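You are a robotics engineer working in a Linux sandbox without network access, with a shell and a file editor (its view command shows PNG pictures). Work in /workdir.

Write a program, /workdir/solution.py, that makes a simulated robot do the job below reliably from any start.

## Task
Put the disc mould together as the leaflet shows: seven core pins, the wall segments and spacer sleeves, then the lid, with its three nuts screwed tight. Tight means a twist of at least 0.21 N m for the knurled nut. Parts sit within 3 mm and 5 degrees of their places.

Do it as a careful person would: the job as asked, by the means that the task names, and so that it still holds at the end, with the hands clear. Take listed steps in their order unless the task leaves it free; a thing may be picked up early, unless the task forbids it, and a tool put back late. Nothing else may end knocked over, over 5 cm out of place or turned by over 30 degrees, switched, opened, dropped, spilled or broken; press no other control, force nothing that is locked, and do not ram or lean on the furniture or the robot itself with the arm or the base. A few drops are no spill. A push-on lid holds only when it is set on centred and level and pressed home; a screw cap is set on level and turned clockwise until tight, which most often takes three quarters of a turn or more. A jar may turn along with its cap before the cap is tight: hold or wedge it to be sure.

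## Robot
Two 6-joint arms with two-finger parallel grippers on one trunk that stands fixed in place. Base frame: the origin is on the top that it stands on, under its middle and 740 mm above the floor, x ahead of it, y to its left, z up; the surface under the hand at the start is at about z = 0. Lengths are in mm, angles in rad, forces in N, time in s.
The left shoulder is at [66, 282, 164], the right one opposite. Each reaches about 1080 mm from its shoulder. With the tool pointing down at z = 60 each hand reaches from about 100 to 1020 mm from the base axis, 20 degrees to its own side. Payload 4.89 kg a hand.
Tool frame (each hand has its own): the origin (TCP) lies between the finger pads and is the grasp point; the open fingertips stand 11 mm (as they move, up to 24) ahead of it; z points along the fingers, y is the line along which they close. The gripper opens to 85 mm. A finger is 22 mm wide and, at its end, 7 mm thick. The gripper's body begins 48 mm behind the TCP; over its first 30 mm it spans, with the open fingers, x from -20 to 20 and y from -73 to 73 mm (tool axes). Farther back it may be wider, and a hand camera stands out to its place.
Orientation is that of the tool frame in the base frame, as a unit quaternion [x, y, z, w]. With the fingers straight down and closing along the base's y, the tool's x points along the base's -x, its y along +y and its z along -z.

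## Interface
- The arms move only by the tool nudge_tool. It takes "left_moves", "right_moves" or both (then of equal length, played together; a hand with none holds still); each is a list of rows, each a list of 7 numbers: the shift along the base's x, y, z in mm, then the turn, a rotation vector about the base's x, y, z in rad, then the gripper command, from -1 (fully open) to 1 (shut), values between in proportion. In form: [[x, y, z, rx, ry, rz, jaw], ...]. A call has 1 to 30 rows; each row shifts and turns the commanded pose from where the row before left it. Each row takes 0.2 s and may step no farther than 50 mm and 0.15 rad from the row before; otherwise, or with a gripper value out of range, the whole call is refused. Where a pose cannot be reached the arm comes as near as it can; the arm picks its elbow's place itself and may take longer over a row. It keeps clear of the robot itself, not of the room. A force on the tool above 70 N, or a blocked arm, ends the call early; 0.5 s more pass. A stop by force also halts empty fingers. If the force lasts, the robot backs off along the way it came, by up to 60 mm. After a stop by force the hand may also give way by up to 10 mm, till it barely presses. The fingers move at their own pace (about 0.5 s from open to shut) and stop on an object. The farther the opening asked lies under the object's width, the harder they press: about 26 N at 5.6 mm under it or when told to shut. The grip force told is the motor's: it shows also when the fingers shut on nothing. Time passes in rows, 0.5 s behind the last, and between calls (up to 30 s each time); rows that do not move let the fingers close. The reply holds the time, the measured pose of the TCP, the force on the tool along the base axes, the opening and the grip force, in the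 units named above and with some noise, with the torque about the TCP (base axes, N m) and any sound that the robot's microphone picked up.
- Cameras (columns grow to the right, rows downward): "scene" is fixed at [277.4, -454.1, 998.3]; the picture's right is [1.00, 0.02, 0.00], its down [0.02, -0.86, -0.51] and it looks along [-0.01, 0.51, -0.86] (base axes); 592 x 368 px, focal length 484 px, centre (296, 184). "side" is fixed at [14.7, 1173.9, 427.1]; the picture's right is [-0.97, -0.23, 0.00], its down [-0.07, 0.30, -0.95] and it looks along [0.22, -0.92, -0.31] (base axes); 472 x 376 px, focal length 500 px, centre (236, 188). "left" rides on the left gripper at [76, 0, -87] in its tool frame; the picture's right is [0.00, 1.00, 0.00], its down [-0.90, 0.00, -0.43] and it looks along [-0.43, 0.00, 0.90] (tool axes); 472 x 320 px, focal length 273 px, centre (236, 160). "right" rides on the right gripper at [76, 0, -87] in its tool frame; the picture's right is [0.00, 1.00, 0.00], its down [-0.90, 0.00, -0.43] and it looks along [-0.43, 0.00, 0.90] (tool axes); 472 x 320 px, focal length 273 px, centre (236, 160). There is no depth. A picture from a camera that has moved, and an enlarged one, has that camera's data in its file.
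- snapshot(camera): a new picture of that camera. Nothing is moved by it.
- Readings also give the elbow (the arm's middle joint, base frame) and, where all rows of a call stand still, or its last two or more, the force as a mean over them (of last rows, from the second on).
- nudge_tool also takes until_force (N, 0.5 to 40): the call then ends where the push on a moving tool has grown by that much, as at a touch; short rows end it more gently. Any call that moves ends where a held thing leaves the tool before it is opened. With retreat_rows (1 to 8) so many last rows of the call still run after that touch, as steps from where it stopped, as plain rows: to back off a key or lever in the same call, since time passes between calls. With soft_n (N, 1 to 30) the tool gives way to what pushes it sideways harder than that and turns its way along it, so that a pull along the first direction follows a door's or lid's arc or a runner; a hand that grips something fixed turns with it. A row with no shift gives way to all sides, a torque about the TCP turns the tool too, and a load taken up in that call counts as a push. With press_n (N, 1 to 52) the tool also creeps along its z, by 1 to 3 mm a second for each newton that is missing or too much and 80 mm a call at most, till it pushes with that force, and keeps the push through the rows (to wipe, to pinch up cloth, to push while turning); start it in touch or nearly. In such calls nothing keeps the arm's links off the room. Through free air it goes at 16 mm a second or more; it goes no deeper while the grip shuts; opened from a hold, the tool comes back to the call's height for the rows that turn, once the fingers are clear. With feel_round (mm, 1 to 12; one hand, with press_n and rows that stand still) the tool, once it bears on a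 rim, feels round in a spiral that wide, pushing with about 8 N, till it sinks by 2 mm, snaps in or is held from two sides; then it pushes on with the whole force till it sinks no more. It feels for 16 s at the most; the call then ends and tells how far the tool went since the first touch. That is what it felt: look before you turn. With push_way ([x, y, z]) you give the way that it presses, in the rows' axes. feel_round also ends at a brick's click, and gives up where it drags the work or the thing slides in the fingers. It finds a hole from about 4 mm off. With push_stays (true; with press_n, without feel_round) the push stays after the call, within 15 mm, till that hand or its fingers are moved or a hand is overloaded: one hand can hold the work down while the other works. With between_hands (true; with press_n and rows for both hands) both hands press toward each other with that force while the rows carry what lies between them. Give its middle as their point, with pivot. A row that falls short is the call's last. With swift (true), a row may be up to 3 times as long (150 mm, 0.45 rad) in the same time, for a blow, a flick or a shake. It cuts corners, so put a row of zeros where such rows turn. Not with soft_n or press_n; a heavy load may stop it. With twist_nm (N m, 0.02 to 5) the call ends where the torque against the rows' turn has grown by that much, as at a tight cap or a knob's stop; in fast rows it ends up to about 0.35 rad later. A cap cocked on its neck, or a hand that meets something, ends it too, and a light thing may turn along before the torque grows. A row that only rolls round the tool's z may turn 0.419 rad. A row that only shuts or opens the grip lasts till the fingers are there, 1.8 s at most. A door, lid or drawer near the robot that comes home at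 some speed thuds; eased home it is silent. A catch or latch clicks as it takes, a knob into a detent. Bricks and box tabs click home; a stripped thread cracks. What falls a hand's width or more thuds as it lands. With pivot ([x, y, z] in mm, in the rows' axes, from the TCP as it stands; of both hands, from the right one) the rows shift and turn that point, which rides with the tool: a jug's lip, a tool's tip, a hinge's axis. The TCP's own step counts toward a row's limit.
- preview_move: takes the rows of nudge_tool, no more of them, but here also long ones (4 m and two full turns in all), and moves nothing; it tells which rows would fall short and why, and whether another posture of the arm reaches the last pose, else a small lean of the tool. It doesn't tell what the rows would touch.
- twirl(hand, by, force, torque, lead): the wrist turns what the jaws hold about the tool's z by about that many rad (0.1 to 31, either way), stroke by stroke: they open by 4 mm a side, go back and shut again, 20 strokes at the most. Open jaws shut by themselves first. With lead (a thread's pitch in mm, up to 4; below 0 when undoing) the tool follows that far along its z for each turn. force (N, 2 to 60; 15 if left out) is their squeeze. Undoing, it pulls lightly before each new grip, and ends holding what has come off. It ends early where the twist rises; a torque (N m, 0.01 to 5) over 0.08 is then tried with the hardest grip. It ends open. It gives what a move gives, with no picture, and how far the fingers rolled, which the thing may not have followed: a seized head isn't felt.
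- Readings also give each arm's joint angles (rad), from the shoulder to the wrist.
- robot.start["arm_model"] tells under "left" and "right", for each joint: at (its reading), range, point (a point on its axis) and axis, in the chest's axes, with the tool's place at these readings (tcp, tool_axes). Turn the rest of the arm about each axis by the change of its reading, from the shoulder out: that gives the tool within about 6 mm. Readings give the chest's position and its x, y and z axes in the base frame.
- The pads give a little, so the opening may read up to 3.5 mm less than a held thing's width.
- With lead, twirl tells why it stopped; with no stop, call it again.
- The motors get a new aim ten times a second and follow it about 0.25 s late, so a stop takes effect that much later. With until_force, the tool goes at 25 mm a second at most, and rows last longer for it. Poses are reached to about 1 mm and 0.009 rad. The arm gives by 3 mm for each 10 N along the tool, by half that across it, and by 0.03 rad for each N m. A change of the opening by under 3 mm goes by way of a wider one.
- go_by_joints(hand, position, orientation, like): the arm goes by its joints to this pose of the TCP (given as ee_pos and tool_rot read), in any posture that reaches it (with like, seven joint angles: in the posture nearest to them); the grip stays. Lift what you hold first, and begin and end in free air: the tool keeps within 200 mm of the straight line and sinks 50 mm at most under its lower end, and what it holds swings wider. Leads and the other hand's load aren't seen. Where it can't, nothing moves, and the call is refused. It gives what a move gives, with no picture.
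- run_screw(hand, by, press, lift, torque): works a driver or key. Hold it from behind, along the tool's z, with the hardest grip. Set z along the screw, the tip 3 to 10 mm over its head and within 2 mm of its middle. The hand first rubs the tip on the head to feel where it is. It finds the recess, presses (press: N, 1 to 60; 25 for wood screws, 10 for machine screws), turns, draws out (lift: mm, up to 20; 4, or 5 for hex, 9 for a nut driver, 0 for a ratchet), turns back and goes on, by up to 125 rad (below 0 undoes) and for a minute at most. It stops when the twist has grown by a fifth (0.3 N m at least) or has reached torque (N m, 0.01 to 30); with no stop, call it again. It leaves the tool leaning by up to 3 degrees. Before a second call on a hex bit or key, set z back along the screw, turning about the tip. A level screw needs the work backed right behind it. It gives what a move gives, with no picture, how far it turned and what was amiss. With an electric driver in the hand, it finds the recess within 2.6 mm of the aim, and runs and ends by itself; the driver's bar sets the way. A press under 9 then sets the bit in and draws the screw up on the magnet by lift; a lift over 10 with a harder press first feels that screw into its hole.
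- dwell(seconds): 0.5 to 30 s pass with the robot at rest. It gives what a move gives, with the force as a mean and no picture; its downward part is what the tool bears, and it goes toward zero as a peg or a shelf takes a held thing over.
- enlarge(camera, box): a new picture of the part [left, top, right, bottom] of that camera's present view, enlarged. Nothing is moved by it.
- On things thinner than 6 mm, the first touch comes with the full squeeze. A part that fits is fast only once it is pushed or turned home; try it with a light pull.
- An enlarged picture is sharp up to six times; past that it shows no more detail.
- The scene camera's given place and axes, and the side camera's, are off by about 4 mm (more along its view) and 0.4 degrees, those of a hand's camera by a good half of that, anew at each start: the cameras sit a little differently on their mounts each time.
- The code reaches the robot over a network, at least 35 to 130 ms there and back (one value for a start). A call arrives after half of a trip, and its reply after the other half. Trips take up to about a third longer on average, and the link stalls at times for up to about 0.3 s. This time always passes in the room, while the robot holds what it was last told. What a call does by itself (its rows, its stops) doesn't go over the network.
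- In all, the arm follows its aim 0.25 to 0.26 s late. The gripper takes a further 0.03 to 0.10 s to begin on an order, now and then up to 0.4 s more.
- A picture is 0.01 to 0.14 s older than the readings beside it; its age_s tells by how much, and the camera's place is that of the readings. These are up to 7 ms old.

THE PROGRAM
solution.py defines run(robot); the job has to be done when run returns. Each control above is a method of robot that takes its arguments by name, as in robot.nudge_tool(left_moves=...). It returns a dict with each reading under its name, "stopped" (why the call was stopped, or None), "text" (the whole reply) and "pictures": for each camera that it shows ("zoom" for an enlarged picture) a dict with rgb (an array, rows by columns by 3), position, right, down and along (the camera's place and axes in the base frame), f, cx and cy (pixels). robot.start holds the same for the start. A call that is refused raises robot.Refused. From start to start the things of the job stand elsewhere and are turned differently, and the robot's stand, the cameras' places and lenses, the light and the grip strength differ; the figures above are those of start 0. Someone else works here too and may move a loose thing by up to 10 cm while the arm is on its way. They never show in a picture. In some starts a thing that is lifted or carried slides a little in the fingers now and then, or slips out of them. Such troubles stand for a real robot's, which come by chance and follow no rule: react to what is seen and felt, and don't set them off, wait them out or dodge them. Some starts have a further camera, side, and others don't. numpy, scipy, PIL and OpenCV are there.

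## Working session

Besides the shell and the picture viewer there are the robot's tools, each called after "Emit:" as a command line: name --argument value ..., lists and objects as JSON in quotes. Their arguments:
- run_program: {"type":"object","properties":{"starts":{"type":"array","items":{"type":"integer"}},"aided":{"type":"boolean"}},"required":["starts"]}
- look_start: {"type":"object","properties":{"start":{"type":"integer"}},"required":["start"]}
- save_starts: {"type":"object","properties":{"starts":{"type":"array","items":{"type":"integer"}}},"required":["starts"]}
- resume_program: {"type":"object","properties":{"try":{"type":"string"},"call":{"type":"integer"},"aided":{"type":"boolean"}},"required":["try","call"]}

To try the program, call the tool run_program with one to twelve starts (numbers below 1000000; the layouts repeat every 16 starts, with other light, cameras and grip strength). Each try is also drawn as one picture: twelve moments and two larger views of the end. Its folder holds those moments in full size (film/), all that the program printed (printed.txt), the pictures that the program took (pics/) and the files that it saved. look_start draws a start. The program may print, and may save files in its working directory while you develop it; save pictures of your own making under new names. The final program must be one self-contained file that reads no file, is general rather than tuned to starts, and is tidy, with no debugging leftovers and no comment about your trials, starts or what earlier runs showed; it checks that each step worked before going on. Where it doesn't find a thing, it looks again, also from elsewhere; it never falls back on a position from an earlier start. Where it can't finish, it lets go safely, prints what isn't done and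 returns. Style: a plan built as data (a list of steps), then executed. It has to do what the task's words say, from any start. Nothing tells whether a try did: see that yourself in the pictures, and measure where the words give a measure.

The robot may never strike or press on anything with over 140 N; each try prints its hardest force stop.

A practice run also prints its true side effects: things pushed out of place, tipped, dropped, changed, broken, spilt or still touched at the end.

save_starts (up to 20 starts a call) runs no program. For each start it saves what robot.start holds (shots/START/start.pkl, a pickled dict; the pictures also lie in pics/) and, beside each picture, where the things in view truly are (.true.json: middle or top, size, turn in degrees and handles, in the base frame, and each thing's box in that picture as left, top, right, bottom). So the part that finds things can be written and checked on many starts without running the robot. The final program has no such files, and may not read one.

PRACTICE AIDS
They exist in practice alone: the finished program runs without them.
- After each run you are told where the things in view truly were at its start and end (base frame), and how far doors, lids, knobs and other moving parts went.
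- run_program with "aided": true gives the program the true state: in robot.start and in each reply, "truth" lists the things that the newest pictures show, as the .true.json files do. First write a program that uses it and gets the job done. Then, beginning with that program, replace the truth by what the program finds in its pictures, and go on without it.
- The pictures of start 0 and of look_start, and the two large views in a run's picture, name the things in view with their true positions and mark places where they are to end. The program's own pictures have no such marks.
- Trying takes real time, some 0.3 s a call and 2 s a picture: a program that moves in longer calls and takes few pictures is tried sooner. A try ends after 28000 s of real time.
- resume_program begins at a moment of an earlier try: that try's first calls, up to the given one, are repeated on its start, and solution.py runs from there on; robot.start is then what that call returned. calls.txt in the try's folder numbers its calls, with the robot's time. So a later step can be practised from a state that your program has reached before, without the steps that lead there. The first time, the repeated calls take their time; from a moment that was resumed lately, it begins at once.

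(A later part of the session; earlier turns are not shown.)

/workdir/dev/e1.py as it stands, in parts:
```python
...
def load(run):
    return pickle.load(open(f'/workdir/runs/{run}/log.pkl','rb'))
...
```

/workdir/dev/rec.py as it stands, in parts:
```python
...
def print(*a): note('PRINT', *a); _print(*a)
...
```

```bash
cd /workdir; awk '{printf "%s:%s:%s ", $1,$2,substr($4,1,3); if (NF>4) printf "[%s] ", $0} NR%12==0{print ""}' runs/029_start79/calls.txt; echo; ls runs/029_start79/pics | grep png | sort -n | tr '\n' ' '; cat dev/rec.py; cat src/10_kin.py
```

```text
1:1.4:nud 2:2.9:nud 3:3.1:pre 4:8.3:nud 5:13.5:nud 6:13.7:pre 7:18.8:nud 8:19.0:sna 9:19.1:pre 10:21.6:nud 11:21.7:sna 12:21.9:pre 
13:24.4:nud 14:24.5:sna 15:24.6:pre 16:28.3:nud 17:28.4:sna 18:28.5:pre 19:34.6:nud 20:40.6:nud 21:40.7:sna 22:40.9:pre 23:46.8:nud 24:52.6:nud 
25:52.8:pre 26:57.2:nud 27:61.6:nud 28:61.8:sna 29:61.9:pre 30:64.3:nud 31:64.5:sna 32:64.6:pre 33:67.1:nud 34:67.2:sna 35:67.4:pre 36:71.1:nud 
37:71.2:sna 38:71.4:pre 39:77.4:nud 40:83.5:nud 41:83.6:sna 42:89.0:pre 43:94.1:nud 44:99.1:nud 45:99.3:enl 46:99.5:pre 47:102.7:nud 48:102.8:enl 
49:103.1:pre 50:106.3:nud 51:106.4:enl 52:106.6:pre 53:109.9:nud 54:110.0:enl 55:110.2:pre 56:113.5:nud 57:113.6:enl 58:117.5:pre 59:123.1:nud 60:128.8:nud 
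61:129.1:pre 62:134.7:nud 63:140.3:nud 64:140.4:enl 65:140.7:pre 66:143.9:nud 67:144.1:enl 68:144.3:pre 69:147.5:nud 70:147.6:enl 71:147.8:pre 72:151.1:nud 
73:151.2:enl 74:151.4:pre 75:154.6:nud 76:154.7:enl 77:164.3:pre 78:169.3:nud 79:169.4:enl 80:169.6:pre 81:171.1:nud 82:172.9:nud 83:174.3:nud 84:175.5:nud 
85:175.6:pre 86:177.3:nud 87:177.8:pre 88:181.6:nud 89:181.7:enl 90:184.7:nud 91:185.5:nud 92:186.3:nud 93:189.1:nud 94:190.1:nud 95:191.9:nud 96:192.1:enl 
97:194.7:pre 98:197.3:nud 99:197.4:enl 100:197.7:pre 101:199.1:nud 102:200.9:nud 103:202.6:nud 104:203.6:nud 105:203.7:pre 106:205.3:nud 107:205.8:pre 108:208.7:nud 
109:208.8:enl 110:211.7:nud 111:212.5:nud 112:213.3:nud 113:216.2:nud 114:217.3:nud 115:219.1:nud 116:219.3:enl 117:222.2:pre 118:225.2:nud 119:225.3:enl 120:225.6:pre 
121:227.0:nud 122:228.8:nud 123:230.3:nud 124:231.3:nud 125:231.4:pre 126:233.1:nud 127:233.5:pre 128:236.6:nud 129:236.7:enl 130:239.6:nud 131:240.5:nud 132:241.3:nud 
133:244.2:nud 134:245.2:nud 135:247.0:nud 136:247.1:enl 137:249.5:pre 138:252.7:nud 139:252.9:enl 140:253.0:pre 141:254.5:nud 142:256.3:nud 143:258.0:nud 144:259.0:nud 
145:259.1:pre 146:260.8:nud 147:261.3:pre 148:264.5:nud 149:264.6:enl 150:267.5:nud 151:268.3:nud 152:269.1:nud 153:271.9:nud 154:273.0:nud 155:274.8:nud 156:275.0:enl 
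157:277.1:pre 158:282.0:nud 159:282.1:enl 160:282.4:pre 161:283.8:nud 162:285.6:nud 163:287.2:nud 164:288.2:nud 165:288.4:pre 166:290.0:nud 167:290.6:pre 168:295.0:nud 
169:295.1:enl 170:298.2:nud 171:299.1:nud 172:299.9:nud 173:302.5:nud 174:304.3:nud 175:306.1:nud 176:306.3:enl 177:308.8:pre 178:313.6:nud 179:318.6:nud 180:319.2:pre 
181:324.9:nud 182:330.5:nud 183:333.1:nud 184:333.2:enl 185:333.4:pre 186:334.9:nud 187:336.7:nud 188:338.3:nud 189:339.5:nud 190:339.6:pre 191:341.3:nud 192:341.8:pre 
193:344.8:nud 194:344.9:enl 195:347.5:nud 196:348.3:nud 197:349.1:nud 198:351.8:nud 199:352.8:nud 200:354.7:nud 201:354.8:enl 202:355.9:pre 203:359.4:nud 204:359.5:enl 
205:359.7:pre 206:361.1:nud 207:363.0:nud 208:364.4:nud 209:365.6:nud 210:365.8:pre 211:367.4:nud 212:367.8:pre 213:371.2:nud 214:371.4:enl 215:374.3:nud 216:375.1:nud 
217:375.9:nud 218:378.5:nud 219:380.0:nud 220:381.8:nud 221:381.9:enl 222:384.1:pre 223:387.0:nud 224:387.1:enl 225:387.4:pre 226:388.9:nud 227:390.7:nud 228:392.1:nud 
229:393.2:nud 230:393.3:pre 231:394.9:nud 232:395.4:pre 233:400.0:nud 234:400.1:enl 235:402.1:nud 236:402.9:nud 237:403.8:nud 238:407.4:nud 239:408.9:nud 240:410.7:nud 
241:410.9:enl 242:414.9:pre 243:417.8:nud 244:417.9:enl 245:418.3:pre 246:419.8:nud 247:421.6:nud 248:423.2:nud 249:424.2:nud 250:424.4:pre 251:426.0:nud 252:426.4:pre 
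253:432.7:nud 254:432.8:enl 255:434.8:nud 256:435.6:nud 257:436.5:nud 258:440.1:nud 259:441.9:nud 260:443.8:nud 261:443.9:enl 262:446.1:pre 263:450.5:nud 264:450.6:enl 
265:450.9:pre 266:452.3:nud 267:454.2:nud 268:455.8:nud 269:456.8:nud 270:456.9:pre 271:458.6:nud 272:459.2:pre 273:460.0:nud 274:460.4:pre 275:466.5:nud 276:466.6:sna 
277:466.8:pre 278:471.5:nud 279:471.6:sna 280:471.8:pre 281:476.4:nud 282:476.5:sna 283:488.2:pre 284:492.8:nud 285:497.4:nud 286:497.5:sna 287:497.8:pre 288:502.4:nud 
289:502.5:sna 290:502.7:pre 291:507.4:nud 292:507.5:sna 293:508.7:pre 294:514.1:nud 295:519.6:nud 296:519.8:pre 297:524.7:nud 298:529.5:nud 299:529.6:sna 300:529.8:pre 
301:534.4:nud 302:534.5:sna 303:534.8:pre 304:539.4:nud 305:539.5:sna 306:549.2:pre 307:553.8:nud 308:558.4:nud 309:558.5:enl 310:558.8:pre 311:563.5:nud 312:563.6:enl 
313:564.0:pre 314:569.3:nud 315:569.4:enl 316:569.8:pre 317:574.3:nud 318:578.7:nud 319:578.8:enl 320:579.1:pre 321:583.7:nud 322:583.8:enl 323:584.0:pre 324:588.7:nud 
325:588.8:enl 326:591.1:pre 327:594.1:nud 328:594.3:enl 329:594.6:pre 330:596.0:nud 331:598.0:nud 332:599.7:nud 333:600.9:nud 334:601.0:pre 335:602.7:nud 336:603.1:pre 
337:607.0:nud 338:607.1:enl 339:609.2:nud 340:610.0:nud 341:610.9:nud 342:614.3:nud 343:615.7:nud 344:617.6:nud 345:617.7:enl 346:620.1:pre 347:622.8:nud 348:622.9:enl 
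349:623.1:pre 350:624.6:nud 351:626.6:nud 352:628.2:nud 353:629.3:nud 354:629.4:pre 355:631.0:nud 356:631.5:pre 357:634.3:nud 358:634.4:enl 359:635.5:nud 360:636.4:nud 
361:637.2:nud 362:642.3:nud 363:643.7:nud 364:645.6:nud 365:645.7:enl 366:647.0:pre 367:652.0:nud 368:657.0:nud 369:658.0:pre 370:663.7:nud 371:669.3:nud 372:671.3:nud 
373:671.4:enl 374:671.8:pre 375:673.2:nud 376:675.0:nud 377:676.6:nud 378:677.7:nud 379:677.8:pre 380:679.5:nud 381:680.1:pre 382:684.1:nud 383:684.2:enl 384:685.4:nud 
385:686.2:nud 386:687.0:nud 387:692.4:nud 388:693.5:nud 389:695.3:nud 390:695.4:enl 391:697.2:pre 392:701.7:nud 393:706.1:nud 394:706.4:pre 395:711.6:nud 396:711.8:enl 
397:712.0:pre 398:713.4:nud 399:715.4:nud 400:717.0:nud 401:718.1:nud 402:718.2:pre 403:719.9:nud 404:720.3:pre 405:724.1:nud 406:724.2:enl 407:725.3:nud 408:726.2:nud 
409:727.0:nud 410:732.5:nud 411:733.5:nud 412:735.4:nud 413:735.5:enl 414:737.7:pre 415:742.1:nud 416:746.5:nud 417:746.8:pre 418:752.8:nud 419:752.9:enl 420:753.5:pre 
421:754.9:nud 422:756.8:nud 423:758.2:nud 424:759.8:nud 425:759.9:pre 426:761.5:nud 427:762.1:pre 428:768.5:nud 429:768.6:enl 430:769.8:nud 431:770.6:nud 432:771.4:nud 
433:774.0:nud 434:775.1:nud 435:776.9:nud 436:777.1:enl 437:780.3:pre 438:783.0:nud 439:783.1:enl 440:783.3:pre 441:784.8:nud 442:786.6:nud 443:788.2:nud 444:789.8:nud 
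445:789.9:pre 446:791.5:nud 447:792.1:pre 448:795.2:nud 449:795.3:enl 450:796.2:nud 451:797.1:nud 452:798.0:nud 453:800.1:nud 454:801.1:nud 455:802.9:nud 456:803.1:enl 
457:803.4:pre 458:804.4:nud 459:804.5:sna 460:806.0:nud 461:807.8:nud 462:809.3:nud 463:810.3:nud 464:872.2:twi 465:932.7:twi 466:966.0:twi 467:978.2:twi 468:980.0:nud 
469:980.3:enl 470:983.1:pre 471:986.2:nud 472:986.3:enl 473:986.5:pre 474:988.0:nud 475:989.8:nud 476:991.2:nud 477:992.8:nud 478:992.9:pre 479:994.5:nud 480:995.2:pre 
481:998.7:nud 482:998.8:enl 483:999.8:nud 484:1000.6:nud 485:1001.4:nud 486:1003.4:nud 487:1004.5:nud 488:1006.3:nud 489:1006.5:enl 490:1006.7:pre 491:1007.7:nud 492:1007.9:sna 
493:1009.3:nud 494:1011.1:nud 495:1012.7:nud 496:1013.8:nud 497:1076.7:twi 498:1137.7:twi 499:1170.8:twi 500:1182.9:twi 501:1184.7:nud 502:1184.9:enl 503:1190.7:pre 504:1195.2:nud 
505:1199.6:nud 506:1200.0:pre 507:1204.7:nud 508:1209.3:nud 509:1215.5:nud 510:1215.7:enl 511:1216.0:pre 512:1217.7:nud 513:1219.5:nud 514:1220.9:nud 515:1222.5:nud 516:1222.6:pre 
517:1224.2:nud 518:1225.1:pre 519:1230.4:nud 520:1230.5:enl 521:1231.7:nud 522:1232.5:nud 523:1233.3:nud 524:1235.3:nud 525:1236.5:nud 526:1238.3:nud 527:1238.5:enl 528:1238.8:pre 
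529:1240.6:nud 530:1240.7:sna 531:1242.1:nud 532:1244.0:nud 533:1245.6:nud 534:1246.7:nud 535:1308.8:twi 536:1369.3:twi 537:1402.8:twi 538:1415.0:twi 539:1416.9:nud 540:1417.0:enl 
541:1417.4:pre 542:1421.9:nud 543:1426.3:nud 
000_left.png 000_right.png 000_scene.png 000_side.png 011_right.png 014_right.png 018_right.png 021_right.png 027_right.png 037_left.png 040_left.png 044_left.png 047_left.png 053_left.png 060_zoom.png 063_zoom.png 067_zoom.png 070_zoom.png 074_zoom.png 083_zoom.png 087_zoom.png 090_zoom.png 093_zoom.png 097_zoom.png 101_zoom.png 112_zoom.png 120_zoom.png 124_zoom.png 135_zoom.png 143_zoom.png 146_zoom.png 157_zoom.png 165_zoom.png 168_zoom.png 179_zoom.png 187_zoom.png 190_zoom.png 201_zoom.png 209_zoom.png 218_zoom.png 229_zoom.png 237_zoom.png 240_zoom.png 250_zoom.png 258_zoom.png 261_zoom.png 272_zoom.png 279_zoom.png 283_zoom.png 293_zoom.png 301_zoom.png 304_zoom.png 318_left.png 321_left.png 324_left.png 329_left.png 332_left.png 335_left.png 343_right.png 346_right.png 349_right.png 354_zoom.png 357_zoom.png 360_zoom.png 365_zoom.png 368_zoom.png 371_zoom.png 374_zoom.png 384_zoom.png 392_zoom.png 395_zoom.png 405_zoom.png 413_zoom.png 421_zoom.png 432_zoom.png 439_zoom.png 445_zoom.png 456_zoom.png 463_zoom.png 470_zoom.png 480_zoom.png 487_zoom.png 490_zoom.png 501_zoom.png 508_zoom.png 511_left.png 523_zoom.png 527_zoom.png 537_zoom.png 544_zoom.png 547_left.png 559_zoom.png 568_zoom.png 578_zoom.png 585_zoom.png 588_right.png 600_zoom.png 

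# ---- dev recorder
import pickle, builtins, traceback
REC = []
TRUTH = {}
LOG = open('log.txt', 'w')
NOW = [0.0]
def note(*a):
    LOG.write(f'{NOW[0]:6.1f} {NCALL[0]:4d} ' + ' '.join(str(np.round(x, 2)) if isinstance(x, (np.ndarray, float)) else str(x) for x in a) + '\n'); LOG.flush()
NCALL = [0]; LASTF = [0]
class Spy:
    def __init__(self, robot):
        self._r = robot; self.start = robot.start; self.Refused = robot.Refused
    def __getattr__(self, name):
        f = getattr(self._r, name)
        def call(**k):
            NCALL[0] += 1
            r = f(**k)
            if 'time' in r: NOW[0] = r['time']
            if 'left_finger_force' in r: LASTF[0] = max(r['left_finger_force'], r['right_finger_force'])
            if 'truth' in r: TRUTH['now'] = r['truth']
            if name == 'twirl': note('twirl', k.get('torque'), r['fingers rolled'], r.get('strokes'), np.array(r[k['hand'] + '_ee_pos']), r[k['hand'] + '_wrist_torque'])
            if 'feel_round' in k: note('FEEL', np.array(r[[x for x in k if 'moves' in x][0][:-6] + '_ee_pos']), np.array(r[[x for x in k if 'moves' in x][0][:-6] + '_contact_force']), r['text'][:420].replace('\n', ' | '))
            if r.get('heard'): note('HEARD', r['heard'])
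            if r.get('stopped') and 'as much as was asked' not in r['stopped']: note('STOP', name, r['stopped'][:150])
            return r
        return call
_view = Arm.view
def _spy_view(self, *a, **k):
    v = _view(self, *a, **k)
    import inspect
    REC.append(dict(view={k: getattr(v, k) for k in ('picture', 'camera', 'tool', 'opening', 'robot')}, arm=self.name, fn=[f.function for f in inspect.stack()[1:4]], t=NOW[0], call=NCALL[0], truth=TRUTH.pop('now', None),
                    held=self.held and self.held.kind, in_hand=self.in_hand, fix=self.camera_fix, ee=self.pose, wall=self.room.wall,
                    things=[(t.kind, t.pose.copy(), t.placed) for t in self.room.things]))
    return v
Arm.view = _spy_view
_print = print
def print(*a): note('PRINT', *a); _print(*a)
def wrap_fn(owner, name, show):
    f = getattr(owner, name) if owner else globals()[name]
    def g(*a, **k):
        r = f(*a, **k); show(r, *a, **k); return r
    setattr(owner, name, g) if owner else globals().__setitem__(name, g)
def six(T): return np.r_[T[:3, 3], Rotation.from_matrix(T[:3, :3]).as_rotvec() / DEG]
def show_fit(r, view, kind, T, room, frame, spread, ranges):
    import inspect
    REC[-1].setdefault('fits', []).append(dict(kind=kind, T=T, found=r[0], support=r[1], frame=frame, spread=spread))
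    if kind != 'mould': note('fit', f'#{len(REC)-1}', inspect.stack()[2].function, kind, r[0][:3, 3], 'change', six(inverse(frame) @ r[0] @ inverse(T) @ frame), 'support', r[1], nearest_truth(kind, Thing(kind, r[0]).middle, 1) or '')
wrap_fn(None, 'fit_pose', show_fit)
wrap_fn(None, 'fit_camera', lambda r, *a: note('camera', six(r[0]), 'mould', six(r[1]), r[2]))
wrap_fn(Arm, 'creep', lambda r, a, goal, *k: note('creep', a.name, 'touch' if r else 'free', 'at', a.tool[:3, 3], 'pose-aim', a.pose[:3, 3] - a.aim[:3, 3], 'F', a.force))
wrap_fn(Arm, 'set_opening', lambda r, a, w: note('grip', w, a.width, LASTF[0]))
wrap_fn(Job, 'identify', lambda r, j, v, *k: note('identify', len(v), 'missing', j.missing(), [(t.kind[:2], *np.round(t.middle).astype(int).tolist()) for t in j.room.things if not t.placed and (t.kind != 'pin' or tilt_of(t.pose) > .1)]))
wrap_fn(Job, 'pick', lambda r, j, p, g: note('picked', p.kind, j.active.name, 'lean', float(np.arcsin(-j.active.aim[2, 0]) / DEG), 'cost', float(j.grasp.cost), 'w', j.grasp.width) if r else note('no pick', p.kind, p.middle))
NAME = {'pin': 'core pin', 'segment': 'wall segment', 'sleeve': 'spacer sleeve', 'lid': 'mould lid', 'nut': 'knurled nut'}
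def nearest_truth(kind, point, back=3):
    ts = [t for r in REC[-back:] for t in r['truth'] or [] if t['name'] == NAME[kind]]
    t = min(ts, key=lambda t: length(np.array(t['centre']) - point), default=None)
    return t and f"truth {t['centre']} t{t['tilt']}"
def show_free(r, hunt, point):
    kind, views = hunt.kind, hunt.views
    REC[-1]['free'] = dict(kind=kind, point=point, n=len(views), found=r[0], support=r[1])
    note('HUNT', f'#{len(REC)-1}', kind, len(views), 'at', point, 'support', r[1], *(() if r[0] is None else (Thing(kind, r[0]).middle, 'tilt', tilt_of(r[0]) / DEG)), nearest_truth(kind, point))
wrap_fn(Hunt, 'best', show_free)
wrap_fn(Job, 'spots', lambda r, j, v, kind, near, scope: note('LEADS', f'#{len(REC)-1}', kind, len(v), 'near', near, [p.round().tolist() for p in r]))
wrap_fn(Job, 'let_go', lambda r, j, a: note('let go', j.room.things[-1].kind, j.room.things[-1].middle, 'tilt', tilt_of(j.room.things[-1].pose) / DEG, 'lean', float(np.arcsin(-a.aim[2, 0]) / DEG)))
_lower = Job.lower
def _spy_lower(j, arm, goal):
    r = _lower(j, arm, goal); note('lower', r, 'off', six(inverse(goal) @ arm.tool @ arm.in_hand)); return r
Job.lower = _spy_lower
_carry = carry_out
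def carry_out(job, step):
    note('==', step.aim); r = _carry(job, step); pickle.dump(REC, open('log.pkl', 'wb')); return r
_run = run
def run(robot):
    np.set_printoptions(precision=2, suppress=True, linewidth=200)
    try: _run(Spy(robot))
    except Exception: note(traceback.format_exc()); print(traceback.format_exc()[-400:])
    finally: pickle.dump(REC, open('log.pkl', 'wb'))

# ---------------------------------------------------------------- the robot's shape

UPPER_ARM, FOREARM, WRIST_LINK, WRIST_TO_TCP = 425.0, 392.0, 100.0, 242.0
SHOULDER_OFFSET, ELBOW_OFFSET, WRIST_OFFSET = 138.0, 7.0, 134.0
FULL_OPENING = 85.0
BEARING_LIMIT, ROLL_LIMIT = 166 * DEG, 170 * DEG
CAMERA_MOUNT = pose((75.55, 0, -87.6), np.array([[0, -0.9022, -0.4313], [1, 0, 0], [0, -0.4313, 0.9022]]))
HAND_CAPSULES = [((0, 0, -170), (0, 0, -80), 50.0), ((0, -45, -45), (0, 45, -45), 35.0),
                 ((0, -42, 0), (0, 42, 0), 20.0), ((0, 0, -110), (81, 0, -98), 30.0)]
TRUNK = [(np.array([0.0, 0.0, 0.0]), np.array([0.0, 0.0, 30.0]), 48.0),
         (np.array([25.0, 0.0, 90.0]), np.array([-100.0, 0.0, 90.0]), 38.0),
         (np.array([-10.0, 0.0, 100.0]), np.array([-150.0, 0.0, 850.0]), 25.0)]


def finger_reach(opening):
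    """How far the fingertips stand ahead of the TCP."""
    return 24 - 57 + np.sqrt(57 ** 2 - (opening / 2 - 6) ** 2)


@lru_cache(maxsize=None)
def hand_spheres(opening):
    """Gripper and camera as spheres in the tool frame: rows of x, y, z, radius."""
    half, tip = opening / 2, finger_reach(opening)
    groups = []
    for side in (-1, 1):
        groups += [(grid([-9, 0, 9], side * (half + np.array([2, 5])), tip - np.array([2, 9, 16, 26, 36])), 2),
                   (grid([-7, 7], [side * (half + 9)], [tip - 22, tip - 30]), 5),
                   (grid([-7, 7], [side * (half + 14)], [tip - 40]), 7),
                   (grid([-9, 9], [side * (half + 20)], [tip - 54]), 11),
                   (grid([-8, 8], [side * (37 + half * 0.55)], [-68, -85]), 13)]
    groups += [(grid([0], [-18, 18], [-68]), 20),
               (grid([0], [0], [-105, -135, -165]), 44),
               (grid([-38], [-9, 9], [-95, -116]), 17),
               (grid([55], [0], [-112]), 18),
               (grid([81], [-9, 9], [-98]), 22)]
    return np.vstack([spheres_at(points, radius) for points, radius in groups])


class Kinematics:
    """Closed-form model of one arm in its elbow-up posture.

    A stance is (bearing of the arm's plane, radius of the wrist in it, height of the TCP,
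    pitch, sideways lean, roll). Straight lines between stances keep within the joints' ranges.
    """

    def __init__(self, foot, shoulder_height):
        self.foot = np.array([foot[0], foot[1], 0.0])
        self.hub = self.foot + UP * shoulder_height
        self.side = -np.sign(foot[1])

    def stance(self, T):
        axis = T[:3, 2]
        wrist = T[:3, 3] - WRIST_TO_TCP * axis - self.foot
        radius = np.sqrt(max(wrist[0] ** 2 + wrist[1] ** 2 - WRIST_OFFSET ** 2, 0.0))
        bearing = wrap(np.arctan2(wrist[1], wrist[0]) - np.arctan2(self.side * WRIST_OFFSET, radius))
        outward, sideways = polar(1, [bearing, bearing + np.pi / 2])
        pitch = np.arctan2(axis @ outward, -axis[2])
        lean = np.arcsin(np.clip(axis @ sideways, -1, 1))
        back = -np.cos(pitch) * outward - np.sin(pitch) * UP
        roll = np.arctan2(np.cross(axis, back) @ T[:3, 0], back @ T[:3, 0])
        return np.array([bearing, radius, T[2, 3], pitch, lean, roll])

    def tool(self, stance):
        bearing, radius, height, pitch, lean, roll = stance
        outward, sideways = polar(1, [bearing, bearing + np.pi / 2])
        back = -np.cos(pitch) * outward - np.sin(pitch) * UP
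        axis = np.cos(lean) * (np.sin(pitch) * outward - np.cos(pitch) * UP) + np.sin(lean) * sideways
        x = np.cos(roll) * back + np.sin(roll) * np.cross(axis, back)
        position = self.foot + radius * outward + self.side * WRIST_OFFSET * sideways + WRIST_TO_TCP * axis
        position[2] = height
        return pose(position, np.array([x, np.cross(axis, x), axis]).T)

    def links(self, T, strict=True):
        """Capsules from the foot to the flange; if strict, None where the joints cannot take the pose."""
        bearing, radius, _, pitch, _, roll = self.stance(T)
        outward, sideways = polar(1, [bearing, bearing + np.pi / 2])
        sideways = sideways * self.side
        wrist = T[:3, 3] - WRIST_TO_TCP * T[:3, 2]
        knuckle = wrist - WRIST_LINK * (np.cos(pitch) * outward + np.sin(pitch) * UP)
        out, rise = (knuckle - self.hub) @ outward, knuckle[2] - self.hub[2]
        span = np.hypot(out, rise)
        bend = (UPPER_ARM ** 2 + span ** 2 - FOREARM ** 2) / (2 * UPPER_ARM * span)
        slope = np.arctan2(rise, out) + np.arccos(np.clip(bend, -1, 1))
        if strict and not (abs(bearing) < BEARING_LIMIT and abs(roll) < ROLL_LIMIT and radius > 60
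                           and 130 < span < UPPER_ARM + FOREARM - 8 and -15 * DEG < slope < 178 * DEG):
            return None
        shoulder = self.hub + SHOULDER_OFFSET * sideways
        elbow = self.hub + UPPER_ARM * (np.cos(slope) * outward + np.sin(slope) * UP)
        forearm_end = knuckle - (WRIST_OFFSET - ELBOW_OFFSET) * sideways
        return [(self.foot, self.foot + 10 * UP, 76.0),
                (self.foot, self.hub + 15 * UP, 62.0),
                (self.hub, shoulder + 15 * sideways, 62.0),
                (shoulder, elbow + SHOULDER_OFFSET * sideways, 56.0),
                (elbow + (SHOULDER_OFFSET + 15) * sideways, elbow, 62.0),
                (elbow + ELBOW_OFFSET * sideways, forearm_end, 42.0),
                (forearm_end - 15 * sideways, knuckle, 44.0),
                (knuckle - 0.15 * (wrist - knuckle), wrist, 44.0),
                (wrist - 15 * T[:3, 2], wrist + 70 * T[:3, 2], 44.0)]


def capsule_spheres(capsules, count=5):
    return np.vstack([spheres_at(np.linspace(a, b, count), radius) for a, b, radius in capsules])


def to_capsules(p, capsules):
    return np.min([to_capsule(p, *capsule) for capsule in capsules], axis=0)


def own_clearance(links, held):
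    """The least gap between the outer end of an arm (spheres `held`) and its own inner links."""
    wrist = capsule_spheres(links[6:], 3)
    outer = np.vstack([held, wrist])
    return min((to_capsules(outer[:, :3], links[:4]) - outer[:, 3]).min(),
               (to_capsule(held[:, :3], *links[5]) - held[:, 3]).min())
```

```bash
cd /workdir; cat src/60_grasp.py; ls dev
```

```text
# ---------------------------------------------------------------- choosing grasps

PAD_HALF = 11.0
STANDOFF = 80.0      # the hand looks at a part from this far back
LIFT = 25.0          # a part is lifted straight up by at least this much before it is carried off
LEAST_GAP = 1.0
ENOUGH_GAP = 8.0
RELEASE_SLACK = 4.5
SLACKS = ((9, 0), (RELEASE_SLACK, 0.3), (2, 3))  # between an open finger and the part, each with a cost
FINGER_LEVEL = {"pin": 33.0, "segment": 18.0, "sleeve": 18.0, "lid": 17.0, "nut": 4.0}
# For a part that leans or lies: where along its axis it may be pinched, and how far under the axis
# the fingertips may reach, each with a cost.
PINCH_STATIONS = {"pin": (36, 27, 18, 48, 6), "sleeve": (24, 18, 12, 35, 1), "nut": (11, 17.5)}
PINCH_DEPTHS = {"pin": ((9, 0), (4.4, 1)), "sleeve": ((7.5, 0),), "nut": ((11, 0),)}
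LEANS = np.array([0, -15, 15, -30, 30, -45, 45, -60]) * DEG
PARKS = [(155 * DEG, 400), (155 * DEG, 620), (105 * DEG, 400), (50 * DEG, 400)]


@dataclass
class Hold:
    """Where the pads take a part: over which point, at which yaw of the tool, down to which level."""
    point: np.ndarray
    yaw: float
    level: float
    width: float
    cost: float = 0.0
    frame: np.ndarray = field(default_factory=pose)

    def tool(self, lean):
        axes = tool_down(self.yaw, lean)
        pad = np.r_[self.point[:2], self.level + PAD_HALF * (np.cos(lean) + abs(np.sin(lean)))]
        return self.frame @ pose(pad - (finger_reach(self.width) - PAD_HALF) * axes[:, 2], axes)


@dataclass
class Grasp:
    arm: Arm
    park: tuple
    kind: str
    in_hand: np.ndarray
    width: float
    opening: float
    cost: float

    def tool(self, part_pose):
        return part_pose @ inverse(self.in_hand)


def backed_off(T, distance):
    return shifted(T, -distance * T[:3, 2])


def park_pose(arm, park):
    bearing, radius = park
    return arm.kinematics.tool([-arm.kinematics.side * bearing, radius, 380, 0, 0, 0])


def ease_cost(gap):
    """Nothing for a roomy fit, more for a tight one, endless for none."""
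    return np.inf if gap < 0 else 3 * max(0.0, 1 - gap / ENOUGH_GAP) ** 2


def stands_straight(part):
    return part.kind in SMALL_PARTS and tilt_of(part.pose) < DEG


def holds(part):
    """The ways to take a part."""
    kind, T = part.kind, part.pose
    level, width = FINGER_LEVEL[kind], GRIP_WIDTH[kind]
    if kind == "segment" and part.fallen:
        return [Hold(polar(np.mean(WALL_R), angle), angle + way, 8, width, 2 * abs(angle), T @ flip)
                for angle in np.array([-14, 14, -32, 32, -48, 48]) * DEG for way in (-np.pi / 2, np.pi / 2)
                for flip in (np.eye(4), overturn(kind))]
    if kind == "segment":
        return [Hold(polar(np.mean(WALL_R), angle), angle + way, level, width, 3 * abs(angle), T)
                for angle in np.array([-14, 14, -19, 19, -26, 26]) * DEG for way in (-np.pi / 2, np.pi / 2)]
    if kind == "lid" or stands_straight(part):
        return [Hold(np.zeros(3), yaw, level, width, frame=T) for yaw in around(24)]
    if tilt_of(T) > 179 * DEG:
        return [Hold(T[:3, 3] + polar(aside, yaw), yaw, part.middle[2] - NUT_HEIGHT / 2 + 1.5, width)
                for yaw in yaw_of(T) + around(12) for aside in (-3.5, 3.5)]
    yaws = heading_of(T) + around(2)
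    sideways = [Hold(point, yaw, max(point[2] - depth, 1.5), width, cost + (length(point - part.middle) > 10))
                for point in apply(T, np.outer(PINCH_STATIONS[kind], UP))
                for yaw in yaws for depth, cost in PINCH_DEPTHS[kind]]
    endwise = [Hold(part.middle + polar(aside, yaw), yaw, max(part.middle[2] - 5, 1.5), 2 * MIDDLE[kind][2], 1.0)
               for yaw in yaws + np.pi / 2 for aside in (0, -7.5, 7.5)]
    return sideways + endwise * bool(abs(T[2, 2]) < 0.1)


def pose_cost(arm, park, room, T, opening, rise, part=None):
    """How awkward it is to work at T: to come and go along the fingers, and to rise from there with the part."""
    cost, other_at = 0.0, park_pose(arm.other, park)
    for there, around_it in (*((backed_off(T, back), room) for back in (0, 25, STANDOFF)),
                             (shifted(T, UP * rise), room.without(part))):
        hand = apply_to_spheres(there, hand_spheres(opening))
        gap = min(arm.room_gap(there, opening, around_it) - LEAST_GAP, arm.robot_gap(there, hand, other_at) / 3)
        cost = max(cost, ease_cost(gap))
        if cost == np.inf:
            break
    return cost + 0.1 * abs(arm.kinematics.stance(T)[5])


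def hover_height(goal):
    """How far over its goal a part is brought before it is lowered."""
    return STUD_TOP + 14 - goal[2, 3]


def release_opening(width):
    return round(width + 2 * RELEASE_SLACK)


def variants(kind, goal):
    """The poses of a part that all fill the same place."""
    return [goal @ flat_pose(0, 0, 0, yaw) for yaw in around({"segment": 1, "lid": 3}.get(kind, 24))]


def within_wrist(kind, in_hand, goals):
    """Those goals at which the fingers point down, do not close too steeply, and keep the camera off the bench."""
    tools, steepest = np.reshape(goals, (-1, 4, 4)) @ inverse(in_hand), 0.75 if kind == "segment" else 0.3
    return [goal for goal, T in zip(goals, tools) if T[2, 2] < -0.4 and abs(T[2, 1]) < steepest and T[2, 0] > -0.78]


def best_goal(grasp, room, goals):
    """The handiest of the goals for a part in this grasp, as (cost, goal)."""
    opening = release_opening(grasp.width)
    options = [(pose_cost(grasp.arm, grasp.park, room, grasp.tool(goal), opening, hover_height(goal)), goal)
               for goal in within_wrist(grasp.kind, grasp.in_hand, goals)]
    return min([(np.inf, None)] + options, key=lambda option: option[0])


def plan_grasps(arms, active, room, part, goals):
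    """The grasps of a part that can also set it down at one of the goals, the handiest first."""
    others = room.without(part)
    for park in PARKS:
        found = []
        for lean, arm in product(LEANS, arms):
            least_cost = (4 if lean < 0 else 6) * abs(lean) * (0.2 if part.fallen else 1)
            if sum(grasp.cost < least_cost + 3 * part.fallen for grasp in found) >= 4:
                break
            setting = None
            for hold in holds(part):
                tool = hold.tool(lean)
                in_hand = inverse(tool) @ part.pose
                if setting == np.inf and stands_straight(part) or not within_wrist(part.kind, in_hand, goals):
                    continue
                openings = [(round(hold.width + 2 * slack), cost) for slack, cost in SLACKS]
                taking, opening = min((pose_cost(arm, park, room, tool, opening, LIFT, part) + cost, opening)
                                      for opening, cost in openings)
                grasp = Grasp(arm, park, part.kind, in_hand, hold.width, opening,
                              least_cost + hold.cost + taking + 0.8 * (arm is not active))
                if taking < np.inf and (setting is None or not stands_straight(part)):
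                    setting, _ = best_goal(grasp, others, goals)
                if taking < np.inf and setting < np.inf:
                    found.append(replace(grasp, cost=grasp.cost + setting))
        yield from sorted(found, key=lambda grasp: grasp.cost)


def free_spot(arm, room):
    """A roomy point on the bench at a handy distance from an arm."""
    points = grid(np.arange(280, room.wall - 150, 20), np.arange(-700, 701, 20), [20])
    roomy = np.minimum(room.to_things(points, horizon=150), from_edge(room.bench, points) - 100)
    handy = -0.3 * np.abs(length(points - arm.kinematics.foot) - 500) - 0.02 * np.abs(points[:, 1])
    return points[np.argmax(roomy + handy)] * (1, 1, 0)


def can_stand_up(arms, room, part, standing):
    """Whether a lying part can be taken in a way that turns it upright; a large one with room to spare."""
    limit = np.inf if part.kind in SMALL_PARTS else 1.5
    tools = [(hold.tool(lean), round(hold.width + 18)) for hold, lean in product(holds(part), LEANS)]
    return any(pose_cost(arm, PARKS[0], room, T, opening, LIFT) < limit
               for T, opening in tools if within_wrist(part.kind, inverse(T) @ part.pose, standing) for arm in arms)


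def resting_places(arms, room, kind):
    """Sets of goals on the free bench: where the part stands, where it lies ready to be stood up,
    and last where it stands on its head."""
    def poses(spot, *tilts):
        return [lying_pose(kind, spot + UP * middle_height(kind, tilt), heading, tilt)
                for heading in around(12) for tilt in tilts]

    spots, upright = [free_spot(arm, room) for arm in arms], (0, np.pi) if kind in TWO_ENDED else (0,)
    for spot in spots:
        yield poses(spot, *upright)
    for spot in spots if kind != "lid" else ():
        yield [T @ flat_pose(0, 0, 0, spin) for T in poses(spot, np.pi / 2)
               if can_stand_up(arms, room, Thing(kind, T), poses(spot, *upright))
               for spin in around(12 if kind in SMALL_PARTS else 1)]
    for spot in spots if kind in ("segment", "nut") else ():
        yield poses(spot, np.pi)
a.png
a1.py
a2.py
a3.py
a4.py
a5.py
b.png
b1.py
b2.py
b3.py
b4.py
b5.py
b6.py
build.sh
c.png
c1.py
c2.py
corr0.npy
d1.py
d2.py
d3.py
d4.py
d5.py
d6.py
d7.py
d8.py
d9.py
e1.py
e2.py
e3.py
e4.py
e5.py
e6.py
e7.py
ed.py
ends.py
f1.py
f2.py
f3.py
f4.py
fake.py
fitbase.py
g.py
g1.py
g2.py
g3.py
g4.py
g5.py
g6.py
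h1.py
h2.py
h3.py
h4.py
i1.py
i2.py
i3.py
i4.py
i5.py
i6.py
i7.py
k1.py
lib.py
rec.py
rect.py
s1.py
sc0.png
sc1.png
sc2.png
sc3.png
sheet.py
t_chaos.py
t_chaos2.py
t_chaos3.py
t_flip.py
t_head.py
t_nut.py
t_pose.py
t_self.py
t_short.py
t_survey.py
v.py
world0.pkl
world1.pkl
world10.pkl
world11.pkl
world12.pkl
world14.pkl
world15.pkl
world2.pkl
world3.pkl
world5.pkl
world7.pkl
world9.pkl
x2.py
x_lib.py
x_twist.py
```

```bash
cd /workdir; for s in 76 82 79; do echo == $s; cat runs/029_start$s/printed.txt | head -2; n=$(awk '$1>100 && $4=="snapshot"{print $1; exit}' runs/029_start$s/calls.txt); sed -n "$((n-12)),$((n+1))p" runs/029_start$s/calls.txt | awk '{printf "%s:%s:%s ", $1,$2,substr($4,1,3)}'; echo; done; python - <<'E'
import json
for n in ('304_zoom','318_left','321_left','324_left','329_left','332_left','335_left','343_right','346_right','349_right','354_zoom','371_zoom','374_zoom','384_zoom'):
    j=json.load(open(f'/workdir/runs/029_start79/pics/{n}.json')); print(n,j)
E
cat dev/sheet.py; cd dev; python sheet.py 029_start79 304 318 321 324 329 332 335 343 346 349 374 384
```

```text
== 76
fit segment 1: a segment slipped out of the right hand
nut 1 is down and holds a twist of 0.33 N m
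219:353.7:enl 220:354.0:pre 221:355.4:nud 222:357.2:nud 223:358.8:nud 224:359.7:nud 225:359.8:pre 226:361.4:nud 227:361.5:pre 228:362.3:nud 229:362.6:pre 230:368.0:nud 231:368.1:sna 232:368.3:pre 
== 82
fit segment 1: a segment slipped out of the right hand
nut 1 is down and holds a twist of 0.33 N m
219:351.9:enl 220:352.2:pre 221:353.6:nud 222:355.4:nud 223:356.7:nud 224:357.7:nud 225:357.7:pre 226:359.7:nud 227:359.8:pre 228:361.5:nud 229:361.7:pre 230:363.9:nud 231:363.9:sna 232:364.1:pre 
== 79
fit segment 3: a segment slipped out of the left hand
fit segment 3: row 1 steps farther than a row can; nothing moved
264:450.6:enl 265:450.9:pre 266:452.3:nud 267:454.2:nud 268:455.8:nud 269:456.8:nud 270:456.9:pre 271:458.6:nud 272:459.2:pre 273:460.0:nud 274:460.4:pre 275:466.5:nud 276:466.6:sna 277:466.8:pre 
304_zoom {'position': [555.7, -249.1, 209.7], 'right': [0.9928, -0.1198, 0.0017], 'down': [-0.1091, -0.8988, 0.4248], 'along': [-0.0494, -0.4219, -0.9054], 'f': 389.4, 'cx': 182.5, 'cy': 164.3, 'age_s': 0.029}
318_left {'position': [351.6, -216.0, 336.1], 'right': [-0.9909, 0.1348, -0.0007], 'down': [0.1094, 0.8071, 0.5802], 'along': [0.0788, 0.5748, -0.8145], 'f': 273.1, 'cx': 236.0, 'cy': 160.0, 'age_s': 0.043}
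321_left {'position': [209.6, 134.2, 336.5], 'right': [0.6182, 0.7861, -0.0002], 'down': [0.6423, -0.5051, 0.5766], 'along': [0.4531, -0.3565, -0.8171], 'f': 273.1, 'cx': 236.0, 'cy': 160.0, 'age_s': 0.028}
324_left {'position': [583.5, 82.0, 335.3], 'right': [0.3774, -0.9261, -0.001], 'down': [-0.7523, -0.3073, 0.5828], 'along': [-0.54, -0.2192, -0.8127], 'f': 273.1, 'cx': 236.0, 'cy': 160.0, 'age_s': 0.046}
329_left {'position': [350.7, -216.6, 320.2], 'right': [-0.9903, 0.139, 0.0024], 'down': [0.1147, 0.8071, 0.5793], 'along': [0.0786, 0.5739, -0.8152], 'f': 273.1, 'cx': 236.0, 'cy': 160.0, 'age_s': 0.031}
332_left {'position': [208.8, 133.4, 320.5], 'right': [0.6117, 0.7912, -0.0029], 'down': [0.646, -0.4972, 0.5792], 'along': [0.4569, -0.3562, -0.8151], 'f': 273.1, 'cx': 236.0, 'cy': 160.0, 'age_s': 0.036}
335_left {'position': [582.5, 81.4, 320.7], 'right': [0.379, -0.9254, 0.0023], 'down': [-0.7537, -0.3073, 0.5809], 'along': [-0.5369, -0.2219, -0.814], 'f': 273.1, 'cx': 236.0, 'cy': 160.0, 'age_s': 0.044}
343_right {'position': [650.4, -529.7, 343.4], 'right': [-0.9123, -0.4096, -0.0005], 'down': [-0.3341, 0.7436, 0.579], 'along': [-0.2368, 0.5284, -0.8153], 'f': 273.1, 'cx': 236.0, 'cy': 160.0, 'age_s': 0.019}
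346_right {'position': [343.6, -310.2, 341.9], 'right': [0.1015, 0.9948, -0.0011], 'down': [0.8118, -0.0822, 0.5781], 'along': [0.5751, -0.0595, -0.816], 'f': 273.1, 'cx': 236.0, 'cy': 160.0, 'age_s': 0.031}
349_right {'position': [687.6, -153.7, 341.7], 'right': [0.8072, -0.5903, -0.0013], 'down': [-0.4806, -0.6584, 0.5792], 'along': [-0.3428, -0.4669, -0.8151], 'f': 273.1, 'cx': 236.0, 'cy': 160.0, 'age_s': 0.022}
354_zoom {'position': [665.9, -373.9, 202.0], 'right': [-0.8529, -0.5221, 0.0004], 'down': [-0.424, 0.6931, 0.5829], 'along': [-0.3046, 0.497, -0.8125], 'f': 848.1, 'cx': 223.6, 'cy': 180.2, 'age_s': 0.025}
371_zoom {'position': [689.8, -311.7, 202.4], 'right': [0.7277, -0.6858, 0.004], 'down': [-0.5592, -0.59, 0.5823], 'along': [-0.397, -0.4259, -0.813], 'f': 837.0, 'cx': 242.1, 'cy': 169.2, 'age_s': 0.031}
374_zoom {'position': [547.8, -283.1, 213.9], 'right': [0.9651, 0.2619, -0.0015], 'down': [0.2373, -0.8718, 0.4286], 'along': [0.111, -0.414, -0.9035], 'f': 365.7, 'cx': 178.4, 'cy': 214.2, 'age_s': 0.038}
384_zoom {'position': [287.2, -56.2, 221.1], 'right': [0.2911, 0.9567, 0.0048], 'down': [0.86, -0.2639, 0.4366], 'along': [0.4189, -0.123, -0.8996], 'f': 273.1, 'cx': 236.0, 'cy': 160.0, 'age_s': 0.032}
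import sys
from PIL import Image, ImageDraw
import glob
run=sys.argv[1]; ids=sys.argv[2:]
ims=[]
for i in ids:
    f=glob.glob(f"/workdir/runs/{run}/pics/{int(i):03d}_*.png")[0]
    im=Image.open(f).convert("RGB"); ImageDraw.Draw(im).text((3,3),i,fill=(255,255,0)); ims.append(im)
W=max(i.width for i in ims);H=max(i.height for i in ims);c=3
S=Image.new("RGB",(W*c,H*((len(ims)+c-1)//c)))
for k,im in enumerate(ims): S.paste(im,(W*(k%c),H*(k//c)))
S.save("/tmp/a.png"); print(S.size)
(1416, 1280)
```

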